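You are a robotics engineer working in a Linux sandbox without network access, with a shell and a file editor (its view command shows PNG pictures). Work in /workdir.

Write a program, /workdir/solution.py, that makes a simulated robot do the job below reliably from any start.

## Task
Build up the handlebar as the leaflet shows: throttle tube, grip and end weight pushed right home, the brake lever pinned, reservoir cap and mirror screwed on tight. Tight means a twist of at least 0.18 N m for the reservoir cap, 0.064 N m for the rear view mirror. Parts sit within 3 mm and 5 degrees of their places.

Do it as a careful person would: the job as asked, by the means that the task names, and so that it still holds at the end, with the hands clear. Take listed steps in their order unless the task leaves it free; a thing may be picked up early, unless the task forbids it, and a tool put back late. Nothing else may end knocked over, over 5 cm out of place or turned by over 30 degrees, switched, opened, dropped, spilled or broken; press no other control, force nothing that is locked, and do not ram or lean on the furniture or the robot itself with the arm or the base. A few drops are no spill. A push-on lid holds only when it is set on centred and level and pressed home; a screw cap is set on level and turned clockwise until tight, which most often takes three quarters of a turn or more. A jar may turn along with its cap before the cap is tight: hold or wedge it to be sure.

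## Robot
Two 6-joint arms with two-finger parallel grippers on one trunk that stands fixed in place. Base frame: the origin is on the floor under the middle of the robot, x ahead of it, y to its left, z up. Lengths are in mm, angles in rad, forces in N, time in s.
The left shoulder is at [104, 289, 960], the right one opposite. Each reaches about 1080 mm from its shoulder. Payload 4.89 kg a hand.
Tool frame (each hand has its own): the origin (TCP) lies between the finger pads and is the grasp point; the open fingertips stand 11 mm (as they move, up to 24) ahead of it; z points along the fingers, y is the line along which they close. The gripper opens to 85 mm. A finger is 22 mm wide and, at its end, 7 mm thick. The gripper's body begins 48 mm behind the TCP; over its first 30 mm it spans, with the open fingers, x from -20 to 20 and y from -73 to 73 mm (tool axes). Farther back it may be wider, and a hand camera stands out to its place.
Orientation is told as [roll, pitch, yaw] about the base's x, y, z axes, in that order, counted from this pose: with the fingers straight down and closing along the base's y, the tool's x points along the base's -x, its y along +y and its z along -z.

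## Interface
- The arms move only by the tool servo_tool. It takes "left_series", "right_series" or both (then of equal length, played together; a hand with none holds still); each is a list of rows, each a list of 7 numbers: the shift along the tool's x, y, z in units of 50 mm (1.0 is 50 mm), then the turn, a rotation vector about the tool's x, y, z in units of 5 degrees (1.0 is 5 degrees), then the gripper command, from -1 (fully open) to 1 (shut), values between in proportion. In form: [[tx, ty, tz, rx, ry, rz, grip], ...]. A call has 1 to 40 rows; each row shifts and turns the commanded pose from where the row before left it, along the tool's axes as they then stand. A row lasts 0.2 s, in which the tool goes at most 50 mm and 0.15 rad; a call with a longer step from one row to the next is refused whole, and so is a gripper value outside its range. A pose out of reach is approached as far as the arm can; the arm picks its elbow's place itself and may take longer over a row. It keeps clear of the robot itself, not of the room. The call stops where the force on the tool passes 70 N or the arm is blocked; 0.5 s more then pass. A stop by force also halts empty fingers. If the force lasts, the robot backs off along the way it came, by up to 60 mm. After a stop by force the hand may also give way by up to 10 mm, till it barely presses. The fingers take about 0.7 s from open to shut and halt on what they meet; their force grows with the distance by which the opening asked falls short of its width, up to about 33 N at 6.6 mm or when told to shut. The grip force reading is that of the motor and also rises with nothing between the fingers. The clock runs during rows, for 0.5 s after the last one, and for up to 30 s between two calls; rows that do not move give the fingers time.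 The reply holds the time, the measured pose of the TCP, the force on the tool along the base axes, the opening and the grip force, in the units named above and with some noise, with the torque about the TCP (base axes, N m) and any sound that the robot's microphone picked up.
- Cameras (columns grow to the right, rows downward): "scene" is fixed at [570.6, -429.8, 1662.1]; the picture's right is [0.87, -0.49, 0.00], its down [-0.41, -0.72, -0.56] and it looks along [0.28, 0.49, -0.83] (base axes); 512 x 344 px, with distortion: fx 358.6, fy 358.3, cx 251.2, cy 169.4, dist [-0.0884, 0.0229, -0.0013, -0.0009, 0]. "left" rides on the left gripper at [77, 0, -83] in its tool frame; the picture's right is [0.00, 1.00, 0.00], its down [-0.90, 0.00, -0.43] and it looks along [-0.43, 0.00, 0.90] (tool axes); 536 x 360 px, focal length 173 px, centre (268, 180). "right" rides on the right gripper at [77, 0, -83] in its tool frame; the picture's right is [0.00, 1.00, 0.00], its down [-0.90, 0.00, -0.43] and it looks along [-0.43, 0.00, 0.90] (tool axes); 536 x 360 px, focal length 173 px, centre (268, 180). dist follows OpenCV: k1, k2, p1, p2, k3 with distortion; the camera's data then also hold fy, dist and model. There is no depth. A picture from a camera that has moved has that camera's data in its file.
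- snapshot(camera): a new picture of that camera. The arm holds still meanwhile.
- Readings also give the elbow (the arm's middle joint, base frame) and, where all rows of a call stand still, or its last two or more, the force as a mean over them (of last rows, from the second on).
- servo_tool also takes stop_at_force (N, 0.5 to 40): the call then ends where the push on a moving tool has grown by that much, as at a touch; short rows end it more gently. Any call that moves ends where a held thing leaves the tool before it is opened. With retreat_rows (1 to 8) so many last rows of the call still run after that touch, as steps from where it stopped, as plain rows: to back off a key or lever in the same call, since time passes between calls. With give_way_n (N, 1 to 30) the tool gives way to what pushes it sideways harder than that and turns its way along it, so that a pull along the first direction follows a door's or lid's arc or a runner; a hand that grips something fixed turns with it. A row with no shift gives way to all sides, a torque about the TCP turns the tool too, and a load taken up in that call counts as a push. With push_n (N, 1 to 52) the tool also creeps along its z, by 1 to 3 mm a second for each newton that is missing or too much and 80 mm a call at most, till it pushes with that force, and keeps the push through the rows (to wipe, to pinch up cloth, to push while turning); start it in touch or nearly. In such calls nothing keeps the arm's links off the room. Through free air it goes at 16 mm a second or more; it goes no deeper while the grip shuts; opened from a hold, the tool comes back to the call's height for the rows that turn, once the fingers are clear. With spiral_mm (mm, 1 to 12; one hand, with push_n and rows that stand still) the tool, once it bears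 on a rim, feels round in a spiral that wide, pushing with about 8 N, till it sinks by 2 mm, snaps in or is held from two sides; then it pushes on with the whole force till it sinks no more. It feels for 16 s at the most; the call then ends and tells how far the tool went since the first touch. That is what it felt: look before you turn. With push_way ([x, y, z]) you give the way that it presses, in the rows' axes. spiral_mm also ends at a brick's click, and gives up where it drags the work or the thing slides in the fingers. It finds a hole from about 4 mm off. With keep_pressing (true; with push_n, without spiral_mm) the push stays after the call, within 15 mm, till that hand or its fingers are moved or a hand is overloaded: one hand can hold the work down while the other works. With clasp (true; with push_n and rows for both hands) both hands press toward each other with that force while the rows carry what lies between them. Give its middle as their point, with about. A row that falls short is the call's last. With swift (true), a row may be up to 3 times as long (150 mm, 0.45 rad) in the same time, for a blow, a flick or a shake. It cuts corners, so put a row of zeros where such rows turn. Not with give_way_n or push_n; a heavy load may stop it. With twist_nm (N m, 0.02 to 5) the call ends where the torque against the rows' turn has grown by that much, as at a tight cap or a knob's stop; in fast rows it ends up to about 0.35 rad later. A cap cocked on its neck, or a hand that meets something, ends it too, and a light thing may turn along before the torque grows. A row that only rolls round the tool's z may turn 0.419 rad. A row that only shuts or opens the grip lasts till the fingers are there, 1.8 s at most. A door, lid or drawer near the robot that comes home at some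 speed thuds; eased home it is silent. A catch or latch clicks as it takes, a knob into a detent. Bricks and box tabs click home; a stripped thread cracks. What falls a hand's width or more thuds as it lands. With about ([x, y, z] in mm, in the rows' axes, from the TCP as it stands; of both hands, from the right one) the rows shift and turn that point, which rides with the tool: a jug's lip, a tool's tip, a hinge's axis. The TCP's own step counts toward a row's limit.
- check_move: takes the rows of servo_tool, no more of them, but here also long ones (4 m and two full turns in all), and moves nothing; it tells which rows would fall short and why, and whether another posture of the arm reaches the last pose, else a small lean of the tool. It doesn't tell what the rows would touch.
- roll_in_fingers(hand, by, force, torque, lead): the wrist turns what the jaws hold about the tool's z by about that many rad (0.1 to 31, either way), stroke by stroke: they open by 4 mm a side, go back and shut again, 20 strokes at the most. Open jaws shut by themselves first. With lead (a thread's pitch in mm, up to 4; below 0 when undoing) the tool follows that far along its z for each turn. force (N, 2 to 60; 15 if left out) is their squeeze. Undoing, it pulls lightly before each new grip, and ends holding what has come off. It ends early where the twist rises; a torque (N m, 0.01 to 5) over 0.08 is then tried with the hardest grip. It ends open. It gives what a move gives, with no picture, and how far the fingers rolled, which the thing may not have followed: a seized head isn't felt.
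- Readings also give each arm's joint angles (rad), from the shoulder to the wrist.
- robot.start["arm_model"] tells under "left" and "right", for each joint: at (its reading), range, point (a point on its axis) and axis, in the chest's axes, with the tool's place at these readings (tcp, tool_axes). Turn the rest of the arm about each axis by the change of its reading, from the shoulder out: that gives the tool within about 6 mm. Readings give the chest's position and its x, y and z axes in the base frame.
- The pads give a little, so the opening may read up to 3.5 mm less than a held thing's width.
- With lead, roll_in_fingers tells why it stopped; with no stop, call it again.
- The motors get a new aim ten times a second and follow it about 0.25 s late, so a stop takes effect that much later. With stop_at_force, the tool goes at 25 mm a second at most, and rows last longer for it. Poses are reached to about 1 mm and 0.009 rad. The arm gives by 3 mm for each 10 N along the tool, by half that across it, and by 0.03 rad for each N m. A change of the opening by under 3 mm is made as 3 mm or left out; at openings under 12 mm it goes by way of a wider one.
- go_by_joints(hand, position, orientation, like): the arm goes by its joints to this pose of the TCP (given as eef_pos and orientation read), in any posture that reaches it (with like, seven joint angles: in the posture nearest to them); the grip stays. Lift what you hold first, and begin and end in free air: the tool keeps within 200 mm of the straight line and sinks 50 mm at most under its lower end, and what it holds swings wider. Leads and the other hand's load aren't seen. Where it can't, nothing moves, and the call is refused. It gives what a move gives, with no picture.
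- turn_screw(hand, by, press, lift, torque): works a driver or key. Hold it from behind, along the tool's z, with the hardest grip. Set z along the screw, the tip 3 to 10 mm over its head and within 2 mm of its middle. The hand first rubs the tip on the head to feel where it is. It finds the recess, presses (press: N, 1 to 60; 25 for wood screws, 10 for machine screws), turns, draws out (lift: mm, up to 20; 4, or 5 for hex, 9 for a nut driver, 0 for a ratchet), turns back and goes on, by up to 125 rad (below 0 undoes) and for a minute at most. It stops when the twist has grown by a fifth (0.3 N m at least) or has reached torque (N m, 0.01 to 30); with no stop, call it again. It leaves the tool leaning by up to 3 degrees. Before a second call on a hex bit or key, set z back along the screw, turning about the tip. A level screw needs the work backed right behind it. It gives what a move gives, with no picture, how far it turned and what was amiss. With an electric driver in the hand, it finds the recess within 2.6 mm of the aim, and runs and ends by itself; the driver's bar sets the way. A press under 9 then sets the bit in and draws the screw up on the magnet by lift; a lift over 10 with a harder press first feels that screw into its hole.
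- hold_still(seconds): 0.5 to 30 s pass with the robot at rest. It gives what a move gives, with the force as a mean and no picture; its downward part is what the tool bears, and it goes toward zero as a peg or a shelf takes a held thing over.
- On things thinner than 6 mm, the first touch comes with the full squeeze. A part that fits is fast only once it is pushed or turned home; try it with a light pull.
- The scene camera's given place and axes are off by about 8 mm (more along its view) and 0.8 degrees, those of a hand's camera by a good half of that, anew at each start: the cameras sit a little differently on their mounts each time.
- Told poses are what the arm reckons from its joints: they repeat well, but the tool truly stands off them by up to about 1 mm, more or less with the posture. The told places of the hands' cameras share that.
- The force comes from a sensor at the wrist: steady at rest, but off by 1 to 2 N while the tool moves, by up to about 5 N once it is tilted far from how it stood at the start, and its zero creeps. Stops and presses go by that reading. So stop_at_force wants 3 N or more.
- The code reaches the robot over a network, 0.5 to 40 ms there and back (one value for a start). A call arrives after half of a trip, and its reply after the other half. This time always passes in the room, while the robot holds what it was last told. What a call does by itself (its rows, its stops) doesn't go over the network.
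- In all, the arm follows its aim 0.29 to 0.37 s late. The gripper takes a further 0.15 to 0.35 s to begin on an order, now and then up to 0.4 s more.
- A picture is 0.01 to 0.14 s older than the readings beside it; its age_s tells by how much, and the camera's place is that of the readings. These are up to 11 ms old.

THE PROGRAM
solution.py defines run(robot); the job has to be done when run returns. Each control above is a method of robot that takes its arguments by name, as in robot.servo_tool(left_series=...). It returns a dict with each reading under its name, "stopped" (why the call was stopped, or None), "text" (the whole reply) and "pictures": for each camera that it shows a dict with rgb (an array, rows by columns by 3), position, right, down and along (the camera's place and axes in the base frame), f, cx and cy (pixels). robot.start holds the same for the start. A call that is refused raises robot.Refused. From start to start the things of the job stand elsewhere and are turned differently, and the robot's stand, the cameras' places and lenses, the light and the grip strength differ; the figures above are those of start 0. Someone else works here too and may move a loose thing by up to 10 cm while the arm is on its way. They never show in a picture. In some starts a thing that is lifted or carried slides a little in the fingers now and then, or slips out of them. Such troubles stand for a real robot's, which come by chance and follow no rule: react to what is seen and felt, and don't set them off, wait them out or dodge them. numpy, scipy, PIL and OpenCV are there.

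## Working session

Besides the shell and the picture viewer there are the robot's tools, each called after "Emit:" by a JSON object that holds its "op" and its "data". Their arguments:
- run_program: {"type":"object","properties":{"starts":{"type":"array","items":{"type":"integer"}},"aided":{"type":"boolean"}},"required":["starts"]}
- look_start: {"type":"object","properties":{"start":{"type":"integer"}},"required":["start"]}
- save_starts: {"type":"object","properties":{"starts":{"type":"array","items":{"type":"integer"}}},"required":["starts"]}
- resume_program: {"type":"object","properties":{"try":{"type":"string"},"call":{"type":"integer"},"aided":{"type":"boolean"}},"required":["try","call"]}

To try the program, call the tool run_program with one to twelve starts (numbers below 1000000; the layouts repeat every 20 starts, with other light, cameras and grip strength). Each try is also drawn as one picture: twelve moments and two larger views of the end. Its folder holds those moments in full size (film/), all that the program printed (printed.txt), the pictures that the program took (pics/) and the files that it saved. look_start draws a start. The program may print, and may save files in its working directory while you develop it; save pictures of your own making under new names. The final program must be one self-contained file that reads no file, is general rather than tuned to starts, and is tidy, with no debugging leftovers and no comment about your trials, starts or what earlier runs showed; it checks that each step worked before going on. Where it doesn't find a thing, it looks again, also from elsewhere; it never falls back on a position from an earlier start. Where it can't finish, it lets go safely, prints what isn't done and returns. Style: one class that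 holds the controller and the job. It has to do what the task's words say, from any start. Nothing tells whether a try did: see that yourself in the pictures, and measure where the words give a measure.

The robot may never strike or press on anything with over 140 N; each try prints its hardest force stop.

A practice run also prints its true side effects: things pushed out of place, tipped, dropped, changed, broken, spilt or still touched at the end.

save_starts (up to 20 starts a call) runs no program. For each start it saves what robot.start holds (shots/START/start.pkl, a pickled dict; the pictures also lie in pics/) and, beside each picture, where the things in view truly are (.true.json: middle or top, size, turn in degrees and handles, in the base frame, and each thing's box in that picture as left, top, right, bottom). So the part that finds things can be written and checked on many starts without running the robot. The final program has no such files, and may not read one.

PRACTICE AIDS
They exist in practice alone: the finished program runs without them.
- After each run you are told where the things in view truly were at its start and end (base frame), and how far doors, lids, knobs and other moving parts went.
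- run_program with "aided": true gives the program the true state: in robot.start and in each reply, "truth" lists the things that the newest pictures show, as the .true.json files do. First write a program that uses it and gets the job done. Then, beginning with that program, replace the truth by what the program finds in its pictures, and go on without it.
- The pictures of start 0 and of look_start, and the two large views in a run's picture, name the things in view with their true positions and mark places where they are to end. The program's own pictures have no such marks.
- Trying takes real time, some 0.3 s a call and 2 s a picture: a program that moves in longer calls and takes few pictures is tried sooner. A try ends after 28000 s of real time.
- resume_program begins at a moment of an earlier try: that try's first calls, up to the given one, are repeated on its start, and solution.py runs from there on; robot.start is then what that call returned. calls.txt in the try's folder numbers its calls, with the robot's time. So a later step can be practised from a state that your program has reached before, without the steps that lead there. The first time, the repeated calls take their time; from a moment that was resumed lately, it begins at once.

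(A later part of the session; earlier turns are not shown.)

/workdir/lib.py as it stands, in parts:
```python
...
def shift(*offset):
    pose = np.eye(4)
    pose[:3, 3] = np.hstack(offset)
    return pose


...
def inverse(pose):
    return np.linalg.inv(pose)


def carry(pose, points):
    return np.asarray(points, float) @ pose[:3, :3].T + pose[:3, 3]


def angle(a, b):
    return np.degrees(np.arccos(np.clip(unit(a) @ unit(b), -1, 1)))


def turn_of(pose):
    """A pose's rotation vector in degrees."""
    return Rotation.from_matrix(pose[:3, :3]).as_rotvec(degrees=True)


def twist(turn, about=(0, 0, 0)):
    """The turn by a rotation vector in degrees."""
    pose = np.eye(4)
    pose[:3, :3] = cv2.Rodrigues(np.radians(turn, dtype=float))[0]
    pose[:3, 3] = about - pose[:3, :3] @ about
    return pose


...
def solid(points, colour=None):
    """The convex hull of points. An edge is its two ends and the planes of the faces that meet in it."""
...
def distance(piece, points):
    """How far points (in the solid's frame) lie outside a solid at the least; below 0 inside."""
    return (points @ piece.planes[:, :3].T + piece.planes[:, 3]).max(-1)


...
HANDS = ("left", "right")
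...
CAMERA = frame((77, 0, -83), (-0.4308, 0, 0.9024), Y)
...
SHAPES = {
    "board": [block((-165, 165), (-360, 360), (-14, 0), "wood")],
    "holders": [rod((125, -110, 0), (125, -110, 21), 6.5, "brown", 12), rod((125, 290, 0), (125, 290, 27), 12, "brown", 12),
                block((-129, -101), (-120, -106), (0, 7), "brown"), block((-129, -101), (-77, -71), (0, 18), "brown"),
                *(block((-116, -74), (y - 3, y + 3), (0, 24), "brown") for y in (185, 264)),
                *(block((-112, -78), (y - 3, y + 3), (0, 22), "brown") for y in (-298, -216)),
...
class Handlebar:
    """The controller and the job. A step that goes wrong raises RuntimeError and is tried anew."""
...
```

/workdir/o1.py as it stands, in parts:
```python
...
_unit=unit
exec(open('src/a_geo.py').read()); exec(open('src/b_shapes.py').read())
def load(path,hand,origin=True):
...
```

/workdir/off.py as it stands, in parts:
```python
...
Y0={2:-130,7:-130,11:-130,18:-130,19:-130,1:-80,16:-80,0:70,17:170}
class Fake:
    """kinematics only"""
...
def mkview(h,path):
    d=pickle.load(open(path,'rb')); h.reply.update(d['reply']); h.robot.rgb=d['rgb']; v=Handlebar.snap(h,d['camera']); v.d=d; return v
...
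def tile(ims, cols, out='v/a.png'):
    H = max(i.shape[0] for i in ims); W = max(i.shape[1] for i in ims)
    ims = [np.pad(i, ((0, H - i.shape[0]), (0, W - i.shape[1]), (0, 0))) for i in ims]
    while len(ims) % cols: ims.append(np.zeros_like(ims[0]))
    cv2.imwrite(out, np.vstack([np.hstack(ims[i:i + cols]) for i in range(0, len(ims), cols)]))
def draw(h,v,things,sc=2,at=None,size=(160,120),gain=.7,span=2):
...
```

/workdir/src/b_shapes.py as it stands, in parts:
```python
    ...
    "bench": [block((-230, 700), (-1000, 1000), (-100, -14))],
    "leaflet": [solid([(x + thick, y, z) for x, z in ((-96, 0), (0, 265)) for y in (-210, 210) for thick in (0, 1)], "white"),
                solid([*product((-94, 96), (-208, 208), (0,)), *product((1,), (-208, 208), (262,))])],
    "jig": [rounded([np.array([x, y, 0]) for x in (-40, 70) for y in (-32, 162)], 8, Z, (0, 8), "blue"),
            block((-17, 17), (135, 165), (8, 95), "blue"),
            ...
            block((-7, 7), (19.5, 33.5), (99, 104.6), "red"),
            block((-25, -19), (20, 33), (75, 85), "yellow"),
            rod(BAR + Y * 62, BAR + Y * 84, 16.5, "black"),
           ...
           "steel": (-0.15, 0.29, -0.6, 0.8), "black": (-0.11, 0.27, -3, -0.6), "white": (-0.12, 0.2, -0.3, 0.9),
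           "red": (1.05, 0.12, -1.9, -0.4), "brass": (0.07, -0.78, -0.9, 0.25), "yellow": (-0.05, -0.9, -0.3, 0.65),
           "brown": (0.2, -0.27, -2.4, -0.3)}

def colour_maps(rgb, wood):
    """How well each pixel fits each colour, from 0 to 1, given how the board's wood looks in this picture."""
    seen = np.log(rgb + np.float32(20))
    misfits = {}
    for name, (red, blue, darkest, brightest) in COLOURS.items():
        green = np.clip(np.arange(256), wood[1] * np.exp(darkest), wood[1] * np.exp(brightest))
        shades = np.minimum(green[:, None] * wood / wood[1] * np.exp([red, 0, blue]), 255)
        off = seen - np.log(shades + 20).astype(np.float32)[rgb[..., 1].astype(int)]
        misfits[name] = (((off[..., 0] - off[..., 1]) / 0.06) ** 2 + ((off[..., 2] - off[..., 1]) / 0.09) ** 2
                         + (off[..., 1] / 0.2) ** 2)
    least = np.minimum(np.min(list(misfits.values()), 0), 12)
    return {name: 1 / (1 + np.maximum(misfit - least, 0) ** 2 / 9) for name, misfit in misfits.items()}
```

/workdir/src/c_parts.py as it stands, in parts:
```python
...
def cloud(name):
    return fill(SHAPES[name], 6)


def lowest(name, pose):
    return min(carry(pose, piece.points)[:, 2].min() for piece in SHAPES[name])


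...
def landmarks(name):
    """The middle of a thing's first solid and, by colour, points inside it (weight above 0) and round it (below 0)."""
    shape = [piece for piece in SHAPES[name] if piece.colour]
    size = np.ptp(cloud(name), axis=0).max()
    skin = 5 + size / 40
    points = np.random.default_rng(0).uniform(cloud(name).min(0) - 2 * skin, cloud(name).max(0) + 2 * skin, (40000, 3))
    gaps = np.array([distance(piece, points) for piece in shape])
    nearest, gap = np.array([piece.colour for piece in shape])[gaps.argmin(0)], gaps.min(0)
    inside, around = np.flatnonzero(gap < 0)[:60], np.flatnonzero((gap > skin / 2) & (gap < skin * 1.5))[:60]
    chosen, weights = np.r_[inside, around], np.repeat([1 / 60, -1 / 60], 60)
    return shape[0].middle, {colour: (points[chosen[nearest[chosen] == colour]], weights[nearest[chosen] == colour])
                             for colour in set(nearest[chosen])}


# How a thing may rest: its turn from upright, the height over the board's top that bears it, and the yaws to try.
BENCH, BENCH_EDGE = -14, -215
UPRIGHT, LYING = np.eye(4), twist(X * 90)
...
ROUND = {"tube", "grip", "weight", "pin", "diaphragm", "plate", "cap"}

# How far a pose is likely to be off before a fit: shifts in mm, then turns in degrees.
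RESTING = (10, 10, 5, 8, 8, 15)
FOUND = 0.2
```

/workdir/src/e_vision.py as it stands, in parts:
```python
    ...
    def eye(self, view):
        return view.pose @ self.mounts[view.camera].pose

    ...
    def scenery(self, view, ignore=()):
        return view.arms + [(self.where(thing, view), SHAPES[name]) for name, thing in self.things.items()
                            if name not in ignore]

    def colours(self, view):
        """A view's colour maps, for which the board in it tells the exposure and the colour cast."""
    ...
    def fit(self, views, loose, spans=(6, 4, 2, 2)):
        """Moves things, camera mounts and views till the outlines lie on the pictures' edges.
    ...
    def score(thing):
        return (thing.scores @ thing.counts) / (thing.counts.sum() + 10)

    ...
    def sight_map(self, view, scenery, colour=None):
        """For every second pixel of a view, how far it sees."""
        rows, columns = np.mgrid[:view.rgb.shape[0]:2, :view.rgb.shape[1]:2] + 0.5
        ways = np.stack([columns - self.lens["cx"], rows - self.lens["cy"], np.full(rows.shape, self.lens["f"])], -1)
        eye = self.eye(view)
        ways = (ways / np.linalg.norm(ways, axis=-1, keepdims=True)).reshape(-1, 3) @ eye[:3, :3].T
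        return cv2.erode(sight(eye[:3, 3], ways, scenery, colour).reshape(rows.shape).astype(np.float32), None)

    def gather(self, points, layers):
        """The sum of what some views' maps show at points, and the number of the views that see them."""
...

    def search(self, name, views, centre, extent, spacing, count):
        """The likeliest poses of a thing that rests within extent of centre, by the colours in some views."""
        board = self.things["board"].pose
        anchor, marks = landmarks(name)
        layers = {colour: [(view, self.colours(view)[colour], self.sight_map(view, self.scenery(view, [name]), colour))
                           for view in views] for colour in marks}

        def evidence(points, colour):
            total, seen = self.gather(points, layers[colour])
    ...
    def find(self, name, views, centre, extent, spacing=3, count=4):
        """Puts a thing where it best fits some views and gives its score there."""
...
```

```bash
cd /workdir; cat >> off.py <<'E'
NAMES={'throttle tube':'tube','rubber grip':'grip','bar end weight':'weight','brake lever':'lever','pivot pin':'pin','rubber diaphragm':'diaphragm','diaphragm plate':'plate','reservoir cap':'cap','rear view mirror':'mirror','handlebar leaflet':'leaflet','handlebar':'jig','handlebar board':'board'}
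def truths(views):
    T={}
    for v in views:
        for t in v.d['reply'].get('truth') or []:
            if t['name'] in NAMES: T[NAMES[t['name']]]=t
    return T
def centre(t,pose=None):
    P=np.vstack([p.points for p in SHAPES[t.name]]); return carry(t.pose if pose is None else pose,(P.min(0)+P.max(0))/2)
E
cat > t11.py <<'E'
exec(open('off.py').read())
def cal(n,run='029'):
    h=Handlebar(Fake(n)); views=[mkview(h,f) for f in sorted(glob.glob(f'runs/{run}_start{n}/v*.pkl'))[:12]]
    pose=shift(804+3,Y0.get(n,-30)-3,754+4)
    for name in ("board", "bench", "holders", "jig"): h.things[name]=SimpleNamespace(name=name,pose=pose,middle=np.zeros(3),hand=None)
    b,j=h.things['board'],h.things['jig']; mounts = [(h.mounts[hand], (5, 5, 5, 0.5, 0.5, 0.5)) for hand in HANDS]
    h.fit(views,[(b,(10,10,10,.3,.3,2)),*mounts],(10,5,3))
    j.pose=b.pose
    h.fit(views,[(b,(10,10,10,.3,.3,2)),(j,(10,10,10,.3,.3,2)),*mounts],(3,2,2))
    h.things['holders'].pose=h.things['bench'].pose=b.pose
    return h,views
if __name__=='__main__':
  for n in range(10):
    t=time.time(); h,views=cal(n); B=np.array([804,Y0.get(n,-30),754]); b,j=h.things['board'],h.things['jig']
    print(n,b.pose[:3,3]-B,turn_of(b.pose),j.pose[:3,3]-B,turn_of(j.pose),round(h.score(b),2),round(h.score(j),2),[ (h.mounts[k].pose[:3,3]-CAMERA[:3,3]) for k in HANDS],round(time.time()-t,1))
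    if n==5: tile([draw(h,views[i],[b,j,h.things['holders']],sc=4,at=B+[0,30,60],size=(240,150)) for i in (2,3,4,7,8,9)],2)
E
python3 t11.py
```

```text
0 [ 0.31 -0.11 -0.42] [-0.03  0.13  0.02] [0.24 0.12 0.49] [-0.07 -0.06 -0.01] 0.88 0.67 [array([-2.21, -0.12, -1.54]), array([-1.02, -1.26,  0.7 ])] 1.8
1 [ 0.04  0.85 -0.08] [0.04 0.1  0.16] [-0.15  1.14  0.7 ] [-0.02 -0.01  0.06] 0.86 0.61 [array([ 0.3 , -2.51,  3.31]), array([ 2.73, -4.2 , -8.67])] 1.7
2 [-0.24 -0.3   0.89] [-0.01  0.06  0.18] [-0.32 -0.41  1.73] [-0.05 -0.09  0.14] 0.89 0.65 [array([ 0.15, -3.73,  6.71]), array([ 1.19,  1.72, -6.56])] 1.9
3 [-1.01 -0.3  -0.96] [-0.05  0.04 -0.13] [-1.04 -0.25  0.61] [-0.08  0.01 -0.13] 0.86 0.64 [array([-2.45, -0.52,  2.42]), array([0.44, 3.75, 2.96])] 1.7
4 [ 0.33 -0.85  0.34] [ 0.    0.05 -0.12] [ 0.09 -0.56  1.98] [-0.06 -0.18 -0.16] 0.86 0.65 [array([-6.77, -1.46,  9.79]), array([ 2.62,  1.  , -4.89])] 1.6
5 [ 0.4  -0.    0.92] [-0.02 -0.02  0.14] [0.38 0.21 1.72] [-0.09 -0.1   0.1 ] 0.88 0.65 [array([-4.3 , -1.59, -0.76]), array([ 4.88,  0.49, -9.09])] 1.8
6 [ 0.23 -0.31 -0.36] [-0.04  0.07  0.25] [ 0.16 -0.44  1.36] [-0.09 -0.2   0.18] 0.85 0.66 [array([-0.56, -4.04,  2.71]), array([-3.08, -3.2 , -4.58])] 1.5
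7 [ 0.23 -0.14 -0.05] [0.01 0.07 0.08] [ 0.16 -0.06  0.62] [ 0.   -0.06  0.03] 0.89 0.64 [array([-0.32, -0.37, -0.5 ]), array([  4.37,   1.51, -10.36])] 1.6
8 [-0.17 -1.14  0.38] [ 0.12  0.13 -0.33] [-0.31 -0.5   1.82] [-0.11 -0.03 -0.3 ] 0.84 0.64 [array([ 1.78,  4.07, -4.62]), array([ 3.31, -0.69, -5.68])] 1.7
9 [ 0.01 -0.38 -0.12] [-0.    0.04  0.13] [-0.09 -0.42  0.76] [-0.03 -0.05  0.05] 0.88 0.64 [array([-1.07,  0.46, -1.66]), array([  4.64,  -4.33, -10.98])] 1.7
```

View /workdir/v/a.png

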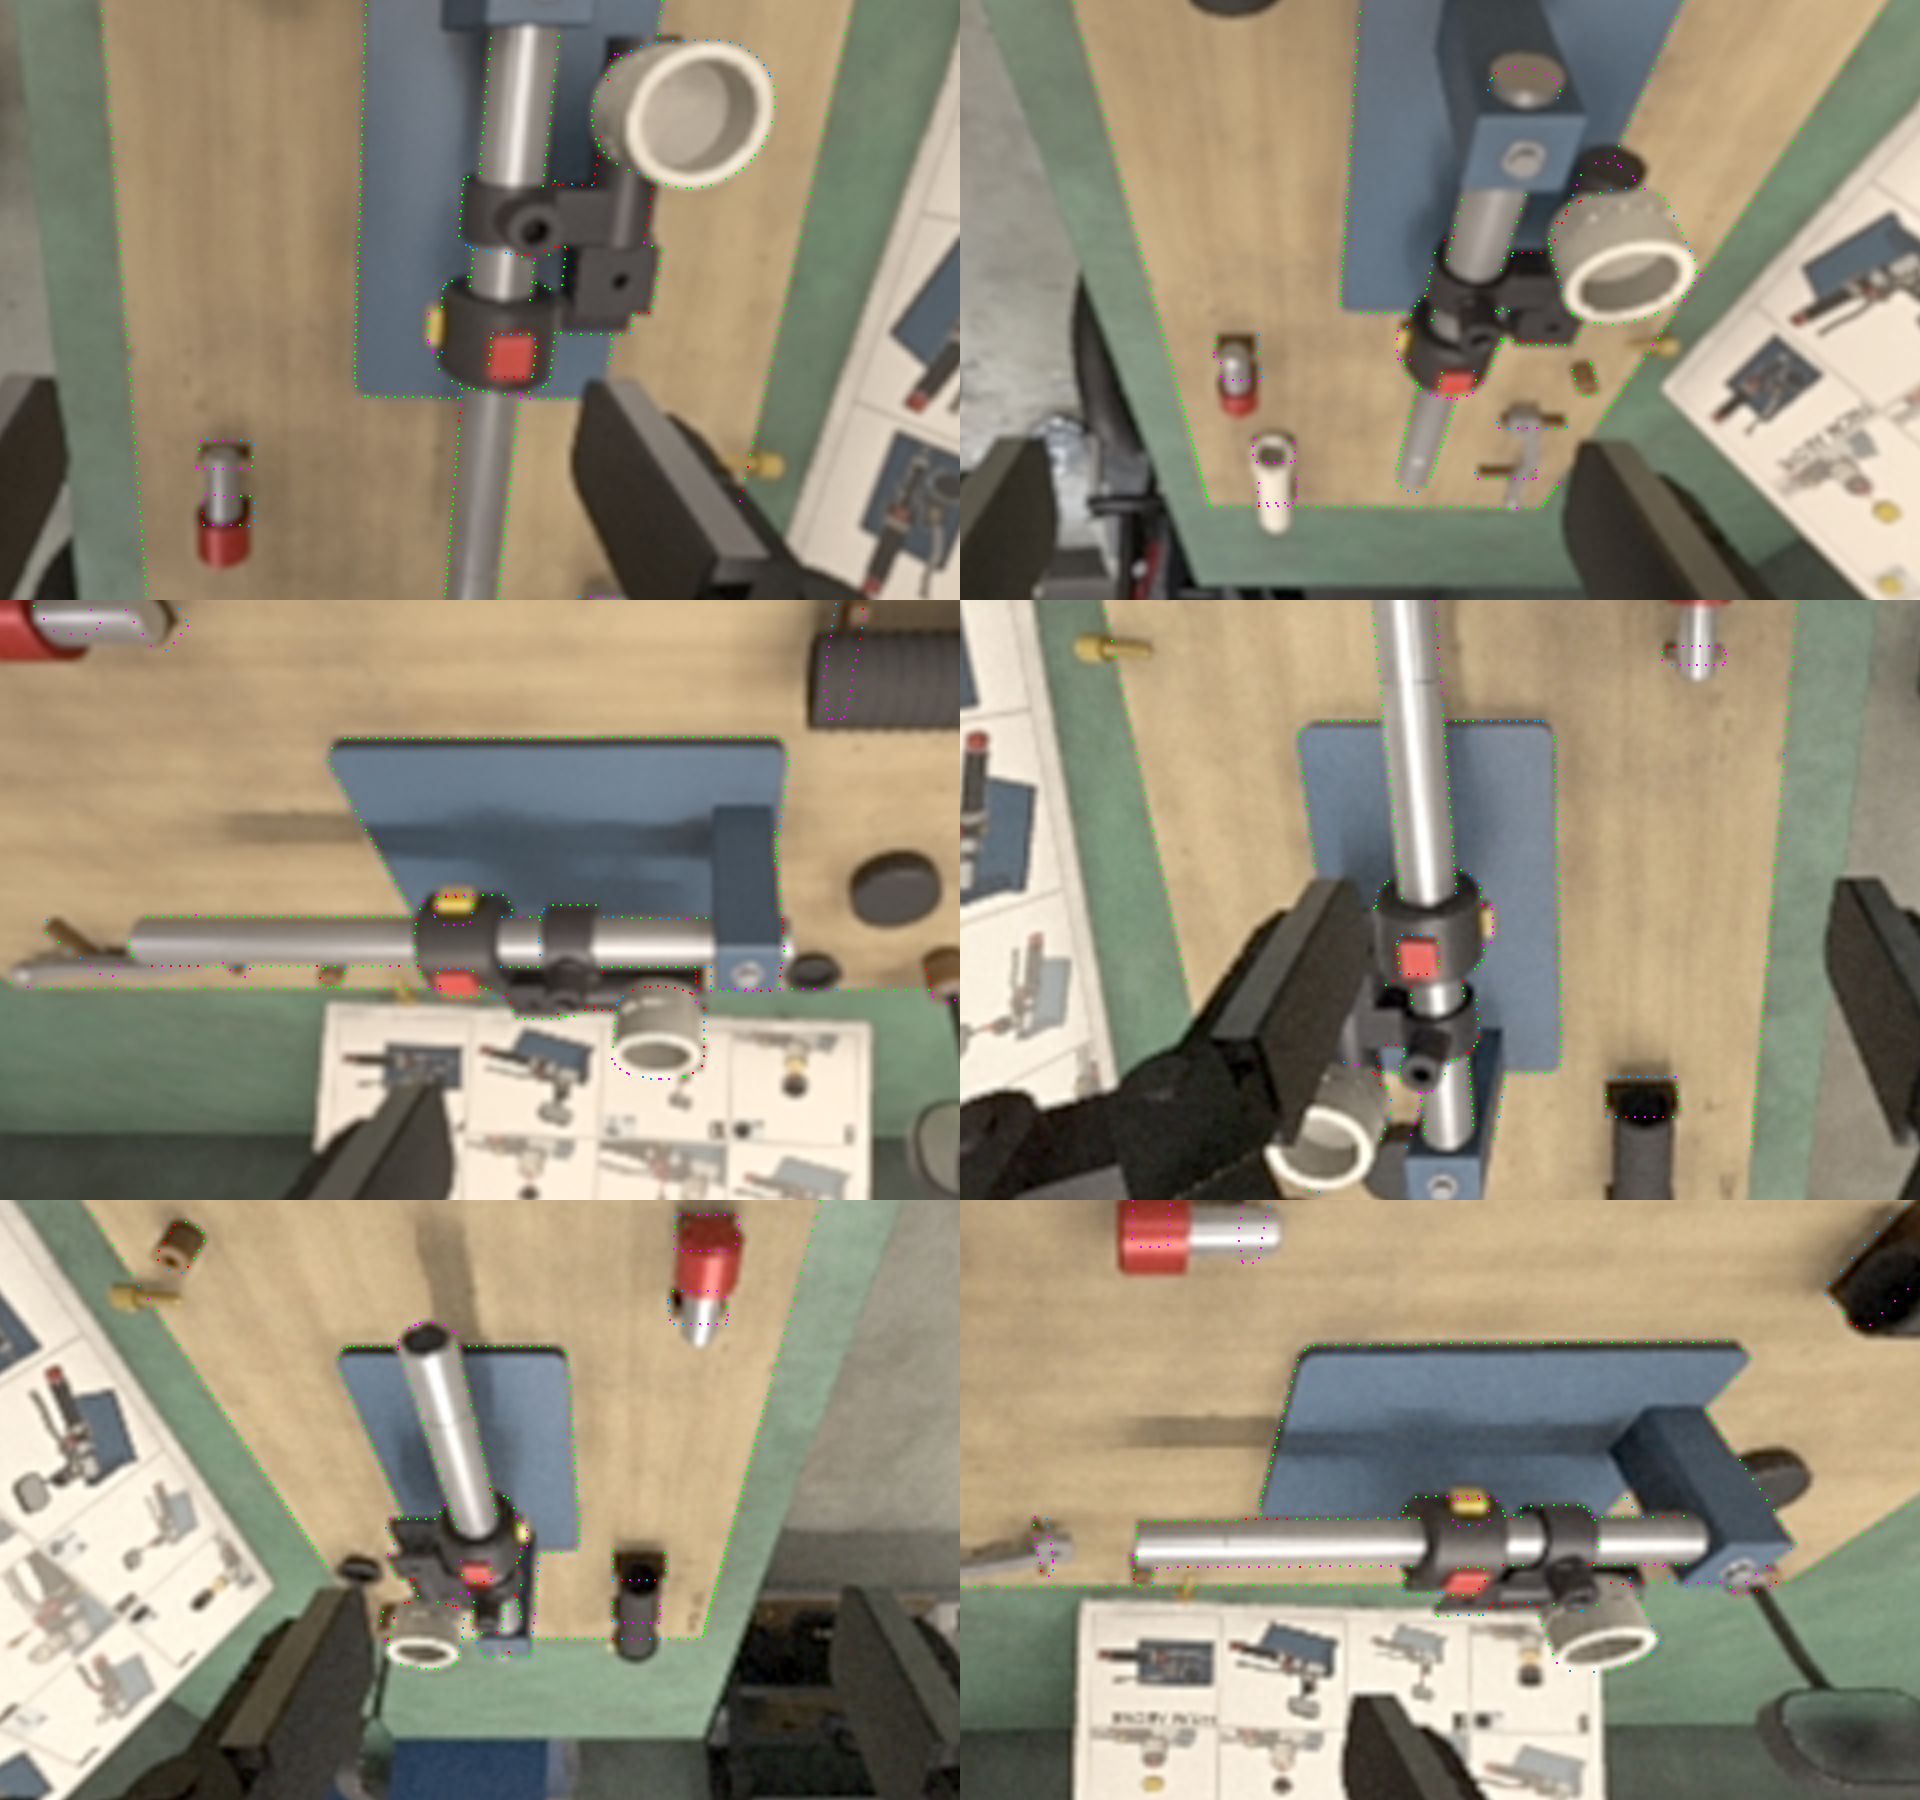

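```bash
cd /workdir; cat > t12.py <<'E'
exec(open('t11.py').read().split("if __name__")[0])
ORDER=['leaflet','mirror','grip','tube','weight','lever','cap','plate','diaphragm','pin']
for n in map(int,sys.argv[1:]):
    h,views=cal(n); T=truths(views); B=h.things['board'].pose[:3,3]; out=[]
    for name in ORDER:
        t0=time.time()
        if name=='leaflet': ok=h.find(name,views,B+[350,0,0],(200,400),15,2)
        else: ok=h.find(name,views,B,(300,520),4 if name in('pin','lever') else 6,3)
        if not ok: out.append(f'{name}: NONE'); continue
        t=h.things[name]; e=centre(t)-T[name]['centre'] if name in T else centre(t)-B
        out.append(f"{name[:4]} s{h.score(t):.2f} e{np.linalg.norm(e):.1f} t{angle(t.pose[:3,2],Z):.0f}/{T.get(name,{}).get('tilt')} {time.time()-t0:.0f}s")
    print(n,' | '.join(out),flush=True)
E
(python3 t12.py 0 1 2 3 4 > /tmp/a.txt 2>&1 &) ; python3 t12.py 5 6 7 8 9; sleep 5; cat /tmp/a.txt
```

```text
5 leaflet: NONE | mirror: NONE | grip s0.71 e0.6 t90/90 12s | tube s0.72 e1.8 t90/90 9s | weig s0.59 e0.9 t90/90 3s | leve s0.53 e3.0 t13/0 42s | cap s0.71 e0.8 t7/0 6s | plat s0.48 e2.6 t6/0 2s | diap s0.70 e1.5 t10/0 7s | pin s0.27 e20.8 t92/90 2s
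6 leaflet: NONE | mirror: NONE | grip s0.73 e1.1 t89/90 11s | tube s0.63 e2.0 t89/90 11s | weig s0.65 e1.2 t91/90 3s | leve s0.57 e2.6 t13/0 39s | cap s0.70 e0.8 t7/0 6s | plat s0.28 e5.0 t176/0 2s | diap s0.62 e6.0 t52/0 6s | pin s0.40 e0.9 t86/90 2s
7 leaflet: NONE | mirror: NONE | grip s0.70 e1.5 t89/90 11s | tube s0.60 e1.8 t89/90 12s | weig s0.58 e0.5 t91/90 3s | leve s0.55 e1.8 t11/0 39s | cap s0.73 e1.1 t9/0 7s | plat s0.70 e2.5 t5/0 2s | diap s0.50 e3.6 t50/48 7s | pin s0.37 e408.6 t91/90 2s
8 leaflet: NONE | mirror: NONE | grip s0.67 e1.6 t90/90 9s | tube s0.67 e1.9 t89/90 10s | weig s0.59 e1.4 t91/90 2s | leve s0.43 e347.0 t47/0 30s | cap s0.56 e6.6 t23/0 6s | plat s0.48 e2.7 t7/0 2s | diap s0.70 e2.6 t5/0 5s | pin s0.45 e3.5 t1/0 2s
9 leaflet: NONE | mirror: NONE | grip s0.69 e1.5 t90/90 9s | tube s0.62 e1.8 t89/90 9s | weig s0.58 e1.0 t91/90 2s | leve s0.53 e2.3 t14/0 32s | cap s0.70 e1.3 t8/0 5s | plat s0.69 e1.9 t5/0 1s | diap s0.72 e2.0 t4/0 5s | pin s0.35 e459.1 t91/0 2s
0 leaflet: NONE | mirror: NONE | grip s0.74 e1.4 t90/90 12s | tube s0.63 e2.0 t89/90 10s | weig s0.66 e1.0 t90/90 3s | leve s0.59 e2.4 t9/0 42s | cap s0.73 e0.7 t5/0 7s | plat s0.68 e7.6 t174/0 2s | diap s0.70 e3.6 t3/0 7s | pin s0.31 e427.9 t89/0 2s
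1 leaflet: NONE | mirror: NONE | grip s0.64 e1.4 t90/90 12s | tube s0.64 e1.4 t89/90 12s | weig s0.62 e0.4 t90/90 3s | leve s0.41 e27.9 t149/0 41s | cap s0.67 e1.7 t7/0 7s | plat s0.26 e7.9 t176/0 2s | diap s0.54 e1.7 t40/37 7s | pin s0.44 e1.6 t85/90 2s
2 leaflet: NONE | mirror: NONE | grip s0.71 e1.3 t89/90 11s | tube s0.56 e1.6 t89/90 11s | weig s0.56 e1.3 t90/90 3s | leve s0.51 e2.1 t9/0 35s | cap s0.70 e0.6 t8/0 5s | plat s0.70 e2.9 t4/0 2s | diap s0.76 e1.2 t7/0 7s | pin s0.26 e13.7 t93/0 2s
3 leaflet: NONE | mirror: NONE | grip s0.64 e0.9 t89/90 11s | tube s0.64 e2.9 t89/90 8s | weig s0.63 e1.2 t90/90 2s | leve s0.40 e3.2 t143/0 33s | cap s0.64 e1.2 t7/0 7s | plat s0.67 e3.0 t8/0 2s | diap s0.59 e0.9 t59/56 7s | pin s0.30 e1.4 t81/90 3s
```

```bash
cd /workdir; cat > t13.py <<'E'
exec(open('t11.py').read().split("if __name__")[0])
PAL={'wood':(60,110,150),'bench':(60,120,60),'blue':(255,80,0),'steel':(255,255,0),'black':(255,0,255),'white':(255,255,255),'red':(0,0,255),'brass':(0,140,255),'yellow':(0,255,255),'brown':(20,50,90)}
ims=[]
for n,i in [(5,0),(1,4),(6,9)]:
    h,views=cal(n); v=views[i]; m=h.colours(v); K=list(m); A=np.array([m[k] for k in K])
    im=np.array([PAL[k] for k in K],np.float32)[A.argmax(0)]*A.max(0)[...,None]
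    ims+=[cv2.resize(x[:260].astype(np.uint8),None,fx=1.8,fy=1.8,interpolation=cv2.INTER_NEAREST) for x in (v.rgb[...,::-1],im)]
tile(ims,2)
E
python3 t13.py
```

```text
(no output)
```

View /workdir/v/a.png

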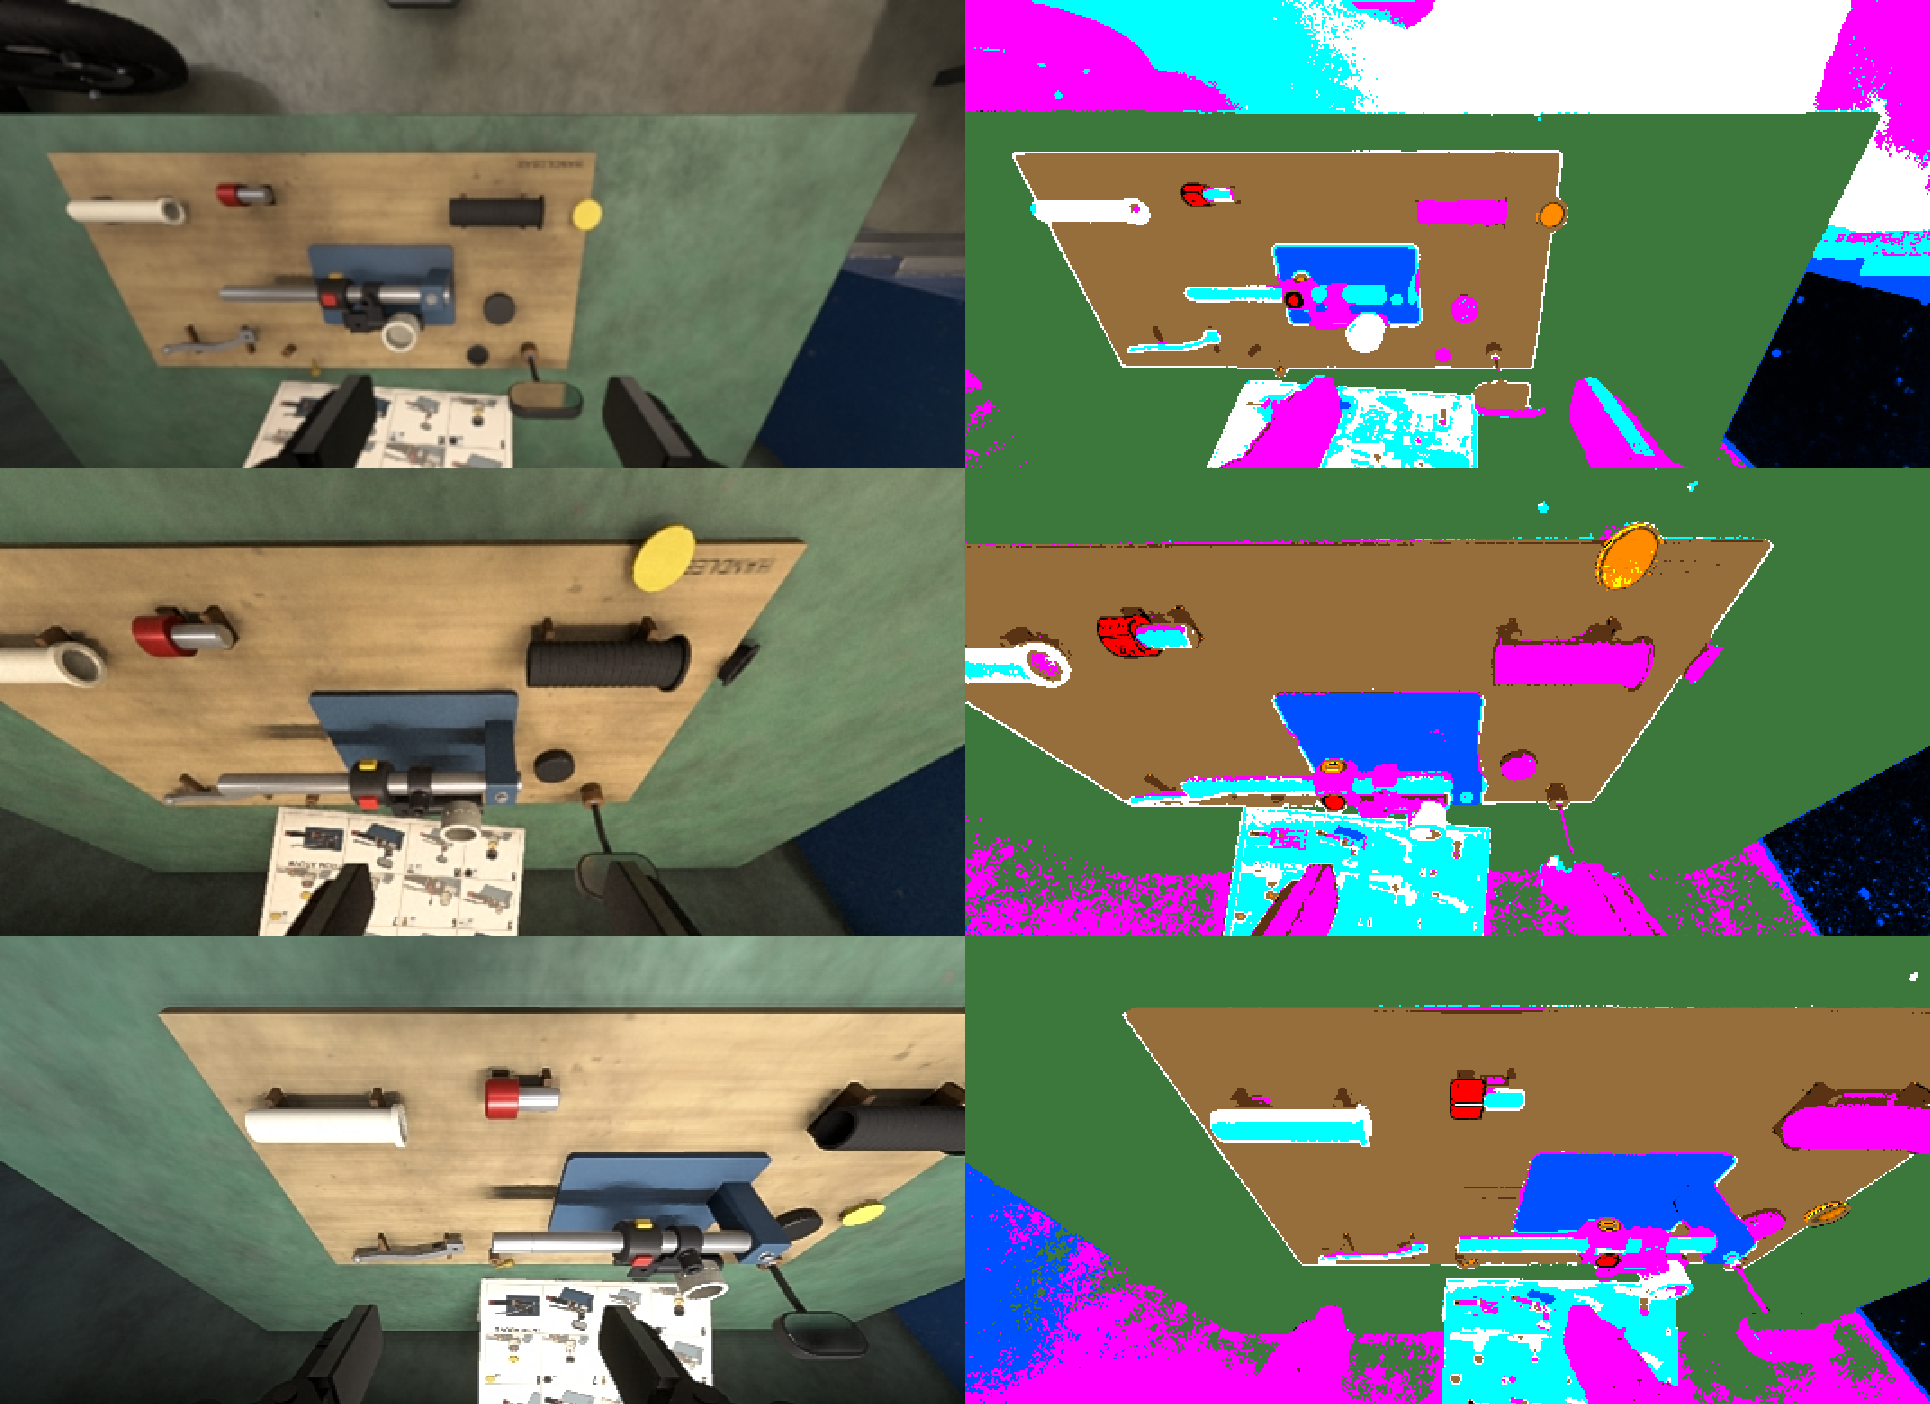

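```bash
cd /workdir; python3 - <<'E'
s=open('src/b_shapes.py').read()
s=s.replace('''"red": (1.05, 0.12, -1.9, -0.4), "brass": (0.07, -0.78, -0.9, 0.25), "yellow": (-0.05, -0.9, -0.3, 0.65),
           "brown": (0.2, -0.27, -2.4, -0.3)}''','''"red": (0.95, 0.12, -1.9, -0.2), "yellow": (0, -0.72, -0.9, 0.65), "brown": (0.2, -0.27, -2.4, -0.3)}''')
s=s.replace('"brass"','"yellow"')
s=s.replace('''        misfits[name] = (((off[..., 0] - off[..., 1]) / 0.06) ** 2 + ((off[..., 2] - off[..., 1]) / 0.09) ** 2
                         + (off[..., 1] / 0.2) ** 2)''','''        spread = np.hypot((0.06, 0.09), np.multiply((red, blue), 0.17)).astype(np.float32)
        misfits[name] = np.sum(((off[..., ::2] - off[..., 1:2]) / spread) ** 2, -1) + (off[..., 1] / 0.2) ** 2''')
a=s.index('    "leaflet": ['); b=s.index('    "jig": [')
s=s[:a]+'''    "leaflet": [solid([*product((-96, 96), (-210, 210), (0,)), (0, -210, 265), (0, 210, 265)], "white")],
'''+s[b:]
open('src/b_shapes.py','w').write(s)

s=open('src/c_parts.py').read()
a=s.index('    points = np.random'); b=s.index('# How a thing may rest')
s=s[:a]+'''    points = np.random.default_rng(0).uniform(cloud(name).min(0) - 2 * skin, cloud(name).max(0) + 2 * skin, (40000, 3))
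    gaps = np.array([distance(piece, points) for piece in shape])
    marks = {piece.colour: [] for piece in shape}
    for piece, gap in zip(shape, gaps):
        count = round(60 * piece.reach / sum(other.reach for other in shape))
        for chosen, weight in ((gap < 0, 1 / 60), ((gaps.min(0) > skin / 2) & (gap < skin * 1.5), -1 / 60)):
            marks[piece.colour] += [(*point, weight) for point in points[chosen][:count]]
    return shape[0].middle, {colour: np.array(rows) for colour, rows in marks.items()}


'''+s[b:]
s=s.replace('''# How far a pose is likely to be off before a fit: shifts in mm, then turns in degrees.
RESTING = (10, 10, 5, 8, 8, 15)
''','''# How far a pose is likely to be off before a fit: shifts in mm, then turns in degrees.
FLAT = (10, 10, 0.7, 0.4, 0.4, 15)
LEANING = (10, 10, 5, 10, 10, 15)
''')
a=s.index('# How a thing may rest'); b=s.index('ROUND = ')
s=s[:a]+'''# How a thing may rest: its turn from upright, the height over the board's top that bears it, the number of yaws to
# try, and how far the pose is then likely to be off, as three shifts and three turns.
BENCH, BENCH_EDGE = -14, -215
FLAT, ASKEW = (10, 10, 0.7, 0.3, 0.3, 15), (10, 10, 5, 10, 10, 15)
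UPRIGHT, LYING = np.eye(4), twist(X * 90)
DISC_RESTS = [(twist(X * lean), support, *((1, FLAT) if lean in (0, 180) else (12, ASKEW)))
              for lean in (0, 25, 50, 180) for support in (0, BENCH)]
RESTS = {"leaflet": [(UPRIGHT, BENCH, 30, (30, 30, 1, 0.3, 0.3, 15))],
         "mirror": [(UPRIGHT, 1, 24, (10, 10, 2, 2, 2, 15)),
                    *((twist(Y * lean), support, 48, ASKEW) for lean in (90, -90) for support in (0, BENCH))],
         "tube": [(LYING, support, 36, ASKEW) for support in (11, 0, BENCH)],
         "grip": [(LYING, support, 36, ASKEW) for support in (10, 0, BENCH)],
         "weight": [(LYING, support, 24, ASKEW) for support in (7, 0, BENCH)],
         "lever": [(UPRIGHT, 8, 90, FLAT),
                   *((turn, support, 90, ASKEW) for turn in (UPRIGHT, twist(Y * 180)) for support in (0, BENCH))],
         "cap": DISC_RESTS, "diaphragm": DISC_RESTS, "plate": DISC_RESTS,
         "pin": [(*rest[:1], support, *rest[1:]) for rest in ((UPRIGHT, 1, FLAT), (LYING, 18, ASKEW)) for support in (0, BENCH)]}
'''+s[b:]
s=s.replace('''# How far a pose is likely to be off before a fit: shifts in mm, then turns in degrees.
FLAT = (10, 10, 0.7, 0.4, 0.4, 15)
LEANING = (10, 10, 5, 10, 10, 15)
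''','')
open('src/c_parts.py','w').write(s)

s=open('src/e_vision.py').read()
a=s.index('    def search')
s=s[:a]+'''    def search(self, name, views, centre, extent, spacing):
        """Guesses, the best first, at how a thing rests within extent of centre, by the colours in some views."""
        board = self.things["board"].pose
        anchor, marks = landmarks(name)
        turns = [shift(Z * (support - lowest(name, rest))) @ rest for rest, support, _, _ in RESTS[name]]
        x, y, _ = carry(inverse(board), centre)
        low = np.array([max(x - extent[0], BENCH_EDGE), y - extent[1], BENCH + 1])
        high = np.array([x + extent[0], y + extent[1], max(carry(turn, cloud(name))[:, 2].max() for turn in turns) + 10])
        grid = np.stack(np.meshgrid(*map(np.arange, low, high, [spacing] * 3), indexing="ij"), -1)
        volumes = {}
        for colour in marks:
            layers = [(view, self.colours(view)[colour], self.sight_map(view, self.scenery(view, [name]), colour))
                      for view in views]
            total, seen = self.gather(carry(board, grid), layers)
            volumes[colour] = (total + 0.1) / (seen + 0.5)

        def evidence(points, colour):
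            cells = np.moveaxis(((points - low) / spacing + 0.5).astype(int), -1, 0)
            return volumes[colour].flat[np.ravel_multi_index(cells, grid.shape[:3], mode="clip")]

        poses, scores, slacks = [], [], []
        for turn, (_, _, yaws, slack) in zip(turns, RESTS[name]):
            spots = grid[:, :, 0].reshape(-1, 3) * (1, 1, 0) + Z * carry(turn, anchor)[2]
            spots = spots[np.argsort(-evidence(spots, SHAPES[name][0].colour))[:600]]
            for yaw in np.arange(yaws) * 360 / yaws:
                pose = twist(Z * yaw) @ shift(-carry(turn, anchor)) @ turn
                score = sum(evidence(spots[:, None] + carry(pose, rows[:, :3]), colour) @ rows[:, 3]
                            for colour, rows in marks.items())
                for best in np.argsort(-score)[:10]:
                    poses.append(board @ shift(spots[best]) @ pose)
                    scores.append(score[best])
                    slacks.append(slack)
        probes = np.array([carry(pose, anchor + np.array([X * 0, Z * 25, X * 25 * (name not in ROUND)])) for pose in poses])
        scores = np.array(scores)
        while scores.max() > 0.05:
            best = scores.argmax()
            yield SimpleNamespace(name=name, pose=poses[best], middle=cloud(name).mean(0), hand=None, slack=slacks[best],
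                                  chance=scores[best])
            scores[np.abs(probes - probes[best]).max((1, 2)) < 3 + spacing] = 0

    def find(self, name, views, centre, extent, spacing):
        """Puts a thing where it best fits some views, and tells whether it fits anywhere."""
        guesses = list(islice(self.search(name, views, centre, extent, spacing), 6))
        for thing in guesses:
            self.fit(views, [(thing, thing.slack)], (spacing + 1, 3, 2, 2))
        best = max(guesses, key=lambda thing: self.score(thing) + 0.05 * (thing.slack == FLAT), default=None)
        self.guesses = guesses
        if best is None or self.score(best) < FOUND:
            return False
        self.things[name] = best
        return True
'''
open('src/e_vision.py','w').write(s)
s=open('t12.py').read()
s=s.replace("h.find(name,views,B+[350,0,0],(200,400),15,2)","h.find(name,views[:2]+views[2::2],B+[350,0,0],(250,600),15)").replace("h.find(name,views,B,(300,520),4 if name in('pin','lever') else 6,3)","h.find(name,views[:2]+views[2::2],B,(280,500),4 if name in('pin',) else 5)")
s=s.replace("out.append(f'{name}: NONE')","out.append(f'{name}: NONE {[(round(g.chance,2),round(h.score(g),2)) for g in h.guesses]}')").replace("s{h.score(t):.2f}","c{t.chance:.2f} s{h.score(t):.2f}")
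open('t12.py','w').write(s)
E
cat > par.sh <<'E'
#!/bin/bash
# par.sh script "args1" "args2"
cd /workdir; python3 $1 $2 > /tmp/a.txt 2>&1 & sleep 1; python3 $1 $3 > /tmp/b.txt 2>&1; wait; cat /tmp/a.txt /tmp/b.txt
E
chmod +x par.sh; ./par.sh t12.py "0 1 2" "5 8 9"
```

```text
0 leaf c0.26 s0.37 e47.2 t0/0 1s | mirr c0.32 s0.22 e182.9 t79/0 5s | grip c0.24 s0.28 e470.1 t95/90 2s | tube c0.36 s0.68 e0.6 t91/90 2s | weig c0.35 s0.72 e0.7 t91/90 3s | leve c0.42 s0.61 e1.1 t0/0 4s | cap c0.56 s0.73 e1.0 t8/0 2s | plat c0.47 s0.70 e1.0 t15/0 2s | diap c0.47 s0.64 e2.8 t10/0 2s | pin c0.41 s0.47 e1.5 t0/0 2s
1 leaf c0.25 s0.39 e46.9 t0/0 1s | mirr c0.23 s0.22 e132.2 t79/0 4s | grip c0.45 s0.65 e1.3 t90/90 2s | tube c0.39 s0.72 e0.9 t91/90 2s | weig c0.40 s0.63 e0.7 t90/90 2s | leve c0.41 s0.57 e1.7 t0/0 4s | cap c0.32 s0.35 e388.1 t51/0 2s | plat c0.44 s0.66 e2.0 t0/0 2s | diap c0.42 s0.59 e2.4 t39/37 2s | pin c0.37 s0.57 e2.5 t84/90 2s
2 leaf c0.27 s0.51 e4.0 t0/0 1s | mirror: NONE [(np.float64(0.32), np.float64(0.12)), (np.float64(0.31), np.float64(0.14)), (np.float64(0.31), np.float64(0.15)), (np.float64(0.3), np.float64(0.13)), (np.float64(0.3), np.float64(0.2)), (np.float64(0.3), np.float64(0.12))] | grip c0.49 s0.69 e1.1 t89/90 2s | tube c0.38 s0.53 e2.0 t88/90 2s | weig c0.35 s0.61 e1.8 t91/90 3s | leve c0.41 s0.54 e1.5 t0/0 3s | cap c0.57 s0.70 e0.6 t9/0 2s | plat c0.44 s0.77 e2.8 t3/0 2s | diap c0.56 s0.76 e1.6 t10/0 2s | pin c0.39 s0.49 e0.6 t0/0 2s
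5 leaf c0.26 s0.65 e4.1 t0/0 1s | mirr c0.26 s0.24 e120.5 t92/0 5s | grip c0.50 s0.70 e0.6 t90/90 2s | tube c0.37 s0.69 e2.0 t91/90 2s | weig c0.35 s0.64 e1.3 t91/90 3s | leve c0.41 s0.57 e1.9 t0/0 3s | cap c0.33 s0.48 e93.8 t42/0 2s | plat c0.46 s0.67 e1.6 t0/0 2s | diap c0.27 s0.23 e389.9 t58/0 1s | pin c0.47 s0.53 e1.3 t89/90 2s
8 leaf c0.25 s0.60 e5.6 t0/0 1s | mirr c0.22 s0.35 e3.3 t2/0 4s | grip c0.49 s0.67 e1.6 t90/90 2s | tube c0.41 s0.74 e2.1 t91/90 2s | weig c0.36 s0.71 e1.3 t90/90 2s | leve c0.41 s0.58 e1.3 t0/0 4s | cap c0.51 s0.61 e2.9 t9/0 2s | plat c0.44 s0.70 e1.6 t0/0 2s | diap c0.49 s0.67 e3.8 t7/0 1s | pin c0.37 s0.50 e3.0 t0/0 2s
9 leaf c0.26 s0.68 e3.2 t0/0 1s | mirror: NONE [(np.float64(0.29), np.float64(0.12)), (np.float64(0.27), np.float64(0.1)), (np.float64(0.25), np.float64(0.13)), (np.float64(0.24), np.float64(0.1)), (np.float64(0.24), np.float64(0.14)), (np.float64(0.24), np.float64(0.15))] | grip c0.50 s0.68 e1.1 t90/90 2s | tube c0.40 s0.68 e1.0 t91/90 2s | weig c0.35 s0.65 e1.5 t92/90 2s | leve c0.40 s0.55 e1.4 t0/0 3s | cap c0.52 s0.72 e2.6 t13/0 1s | plat c0.46 s0.64 e1.7 t13/0 1s | diap c0.54 s0.70 e0.8 t0/0 1s | pin c0.38 s0.53 e0.7 t0/0 2s
```

```bash
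cd /workdir; cat > t14.py <<'E'
exec(open('t11.py').read().split("if __name__")[0])
ims=[]
for n,ids in [(9,(2,3,4,5)),(2,(2,3,4,5))]:
  h,views=cal(n); T=truths(views); B=h.things['board'].pose
  for name in ('cap','diaphragm','plate'):
    t=thing(name,shift(T[name]['centre'][:2],T[name]['foot_top_z'][0])); h.fit(views,[(t,FLAT)]); print(name,h.score(t),centre(t)-T[name]['centre'],T[name]['size'])
    ims+=[draw(h,views[i],[t],sc=5,at=centre(t),size=(48,48),gain=.6) for i in ids]
tile([ims[i] for k in range(3) for i in [*range(4*k,4*k+4),*range(12+4*k,16+4*k)]],8,'/tmp/1.png')
ims=[]
for n in (9,2):
  h,views=cal(n); B=h.things['board'].pose
  t=thing('mirror',B@shift(125,290,1)); h.fit(views,[(t,(3,3,2,2,2,5))]); print(t.scores,t.counts,t.pose[:3,3]-B[:3,3],turn_of(t.pose))
  ims+=[draw(h,views[i],[t],sc=3,at=carry(t.pose,Z*100),size=(128,128),gain=.6) for i in (0,2,3,5,9)]
tile(ims,5,'/tmp/2.png'); tile([cv2.imread('/tmp/1.png'),cv2.imread('/tmp/2.png')],1)
E
python3 t14.py
```

```text
cap 0.7111905850749621 [ 0.07 -0.16 -1.18] [50.0, 50.0, 18.0]
diaphragm 0.711747060159593 [-0.28  0.02 -1.2 ] [40.0, 40.0, 12.0]
plate 0.6198374168543203 [-0.37  0.5   0.33] [38.0, 38.0, 11.0]
cap 0.6951601609102808 [-0.66  0.03 -0.27] [50.0, 50.0, 18.0]
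diaphragm 0.7576603320105207 [-0.55 -0.57 -0.66] [40.0, 40.0, 12.0]
plate 0.7549193887138888 [-0.92  0.97  0.91] [38.0, 38.0, 11.0]
[0.45 0.44 0.5  0.75 0.34 0.55 0.63 0.   0.62 0.55 0.   0.  ] [71. 48.  3. 16. 58. 51. 60.  0. 15. 55.  0.  0.] [125.12 290.17   0.46] [-0.35 -0.23  0.27]
[0.56 0.42 0.29 0.8  0.34 0.54 0.62 0.   0.37 0.5  0.   0.  ] [72. 58.  5. 14. 71. 62. 72.  0. 39. 55.  0.  0.] [124.43 289.76   0.67] [-0.56 -0.2  -0.24]
```

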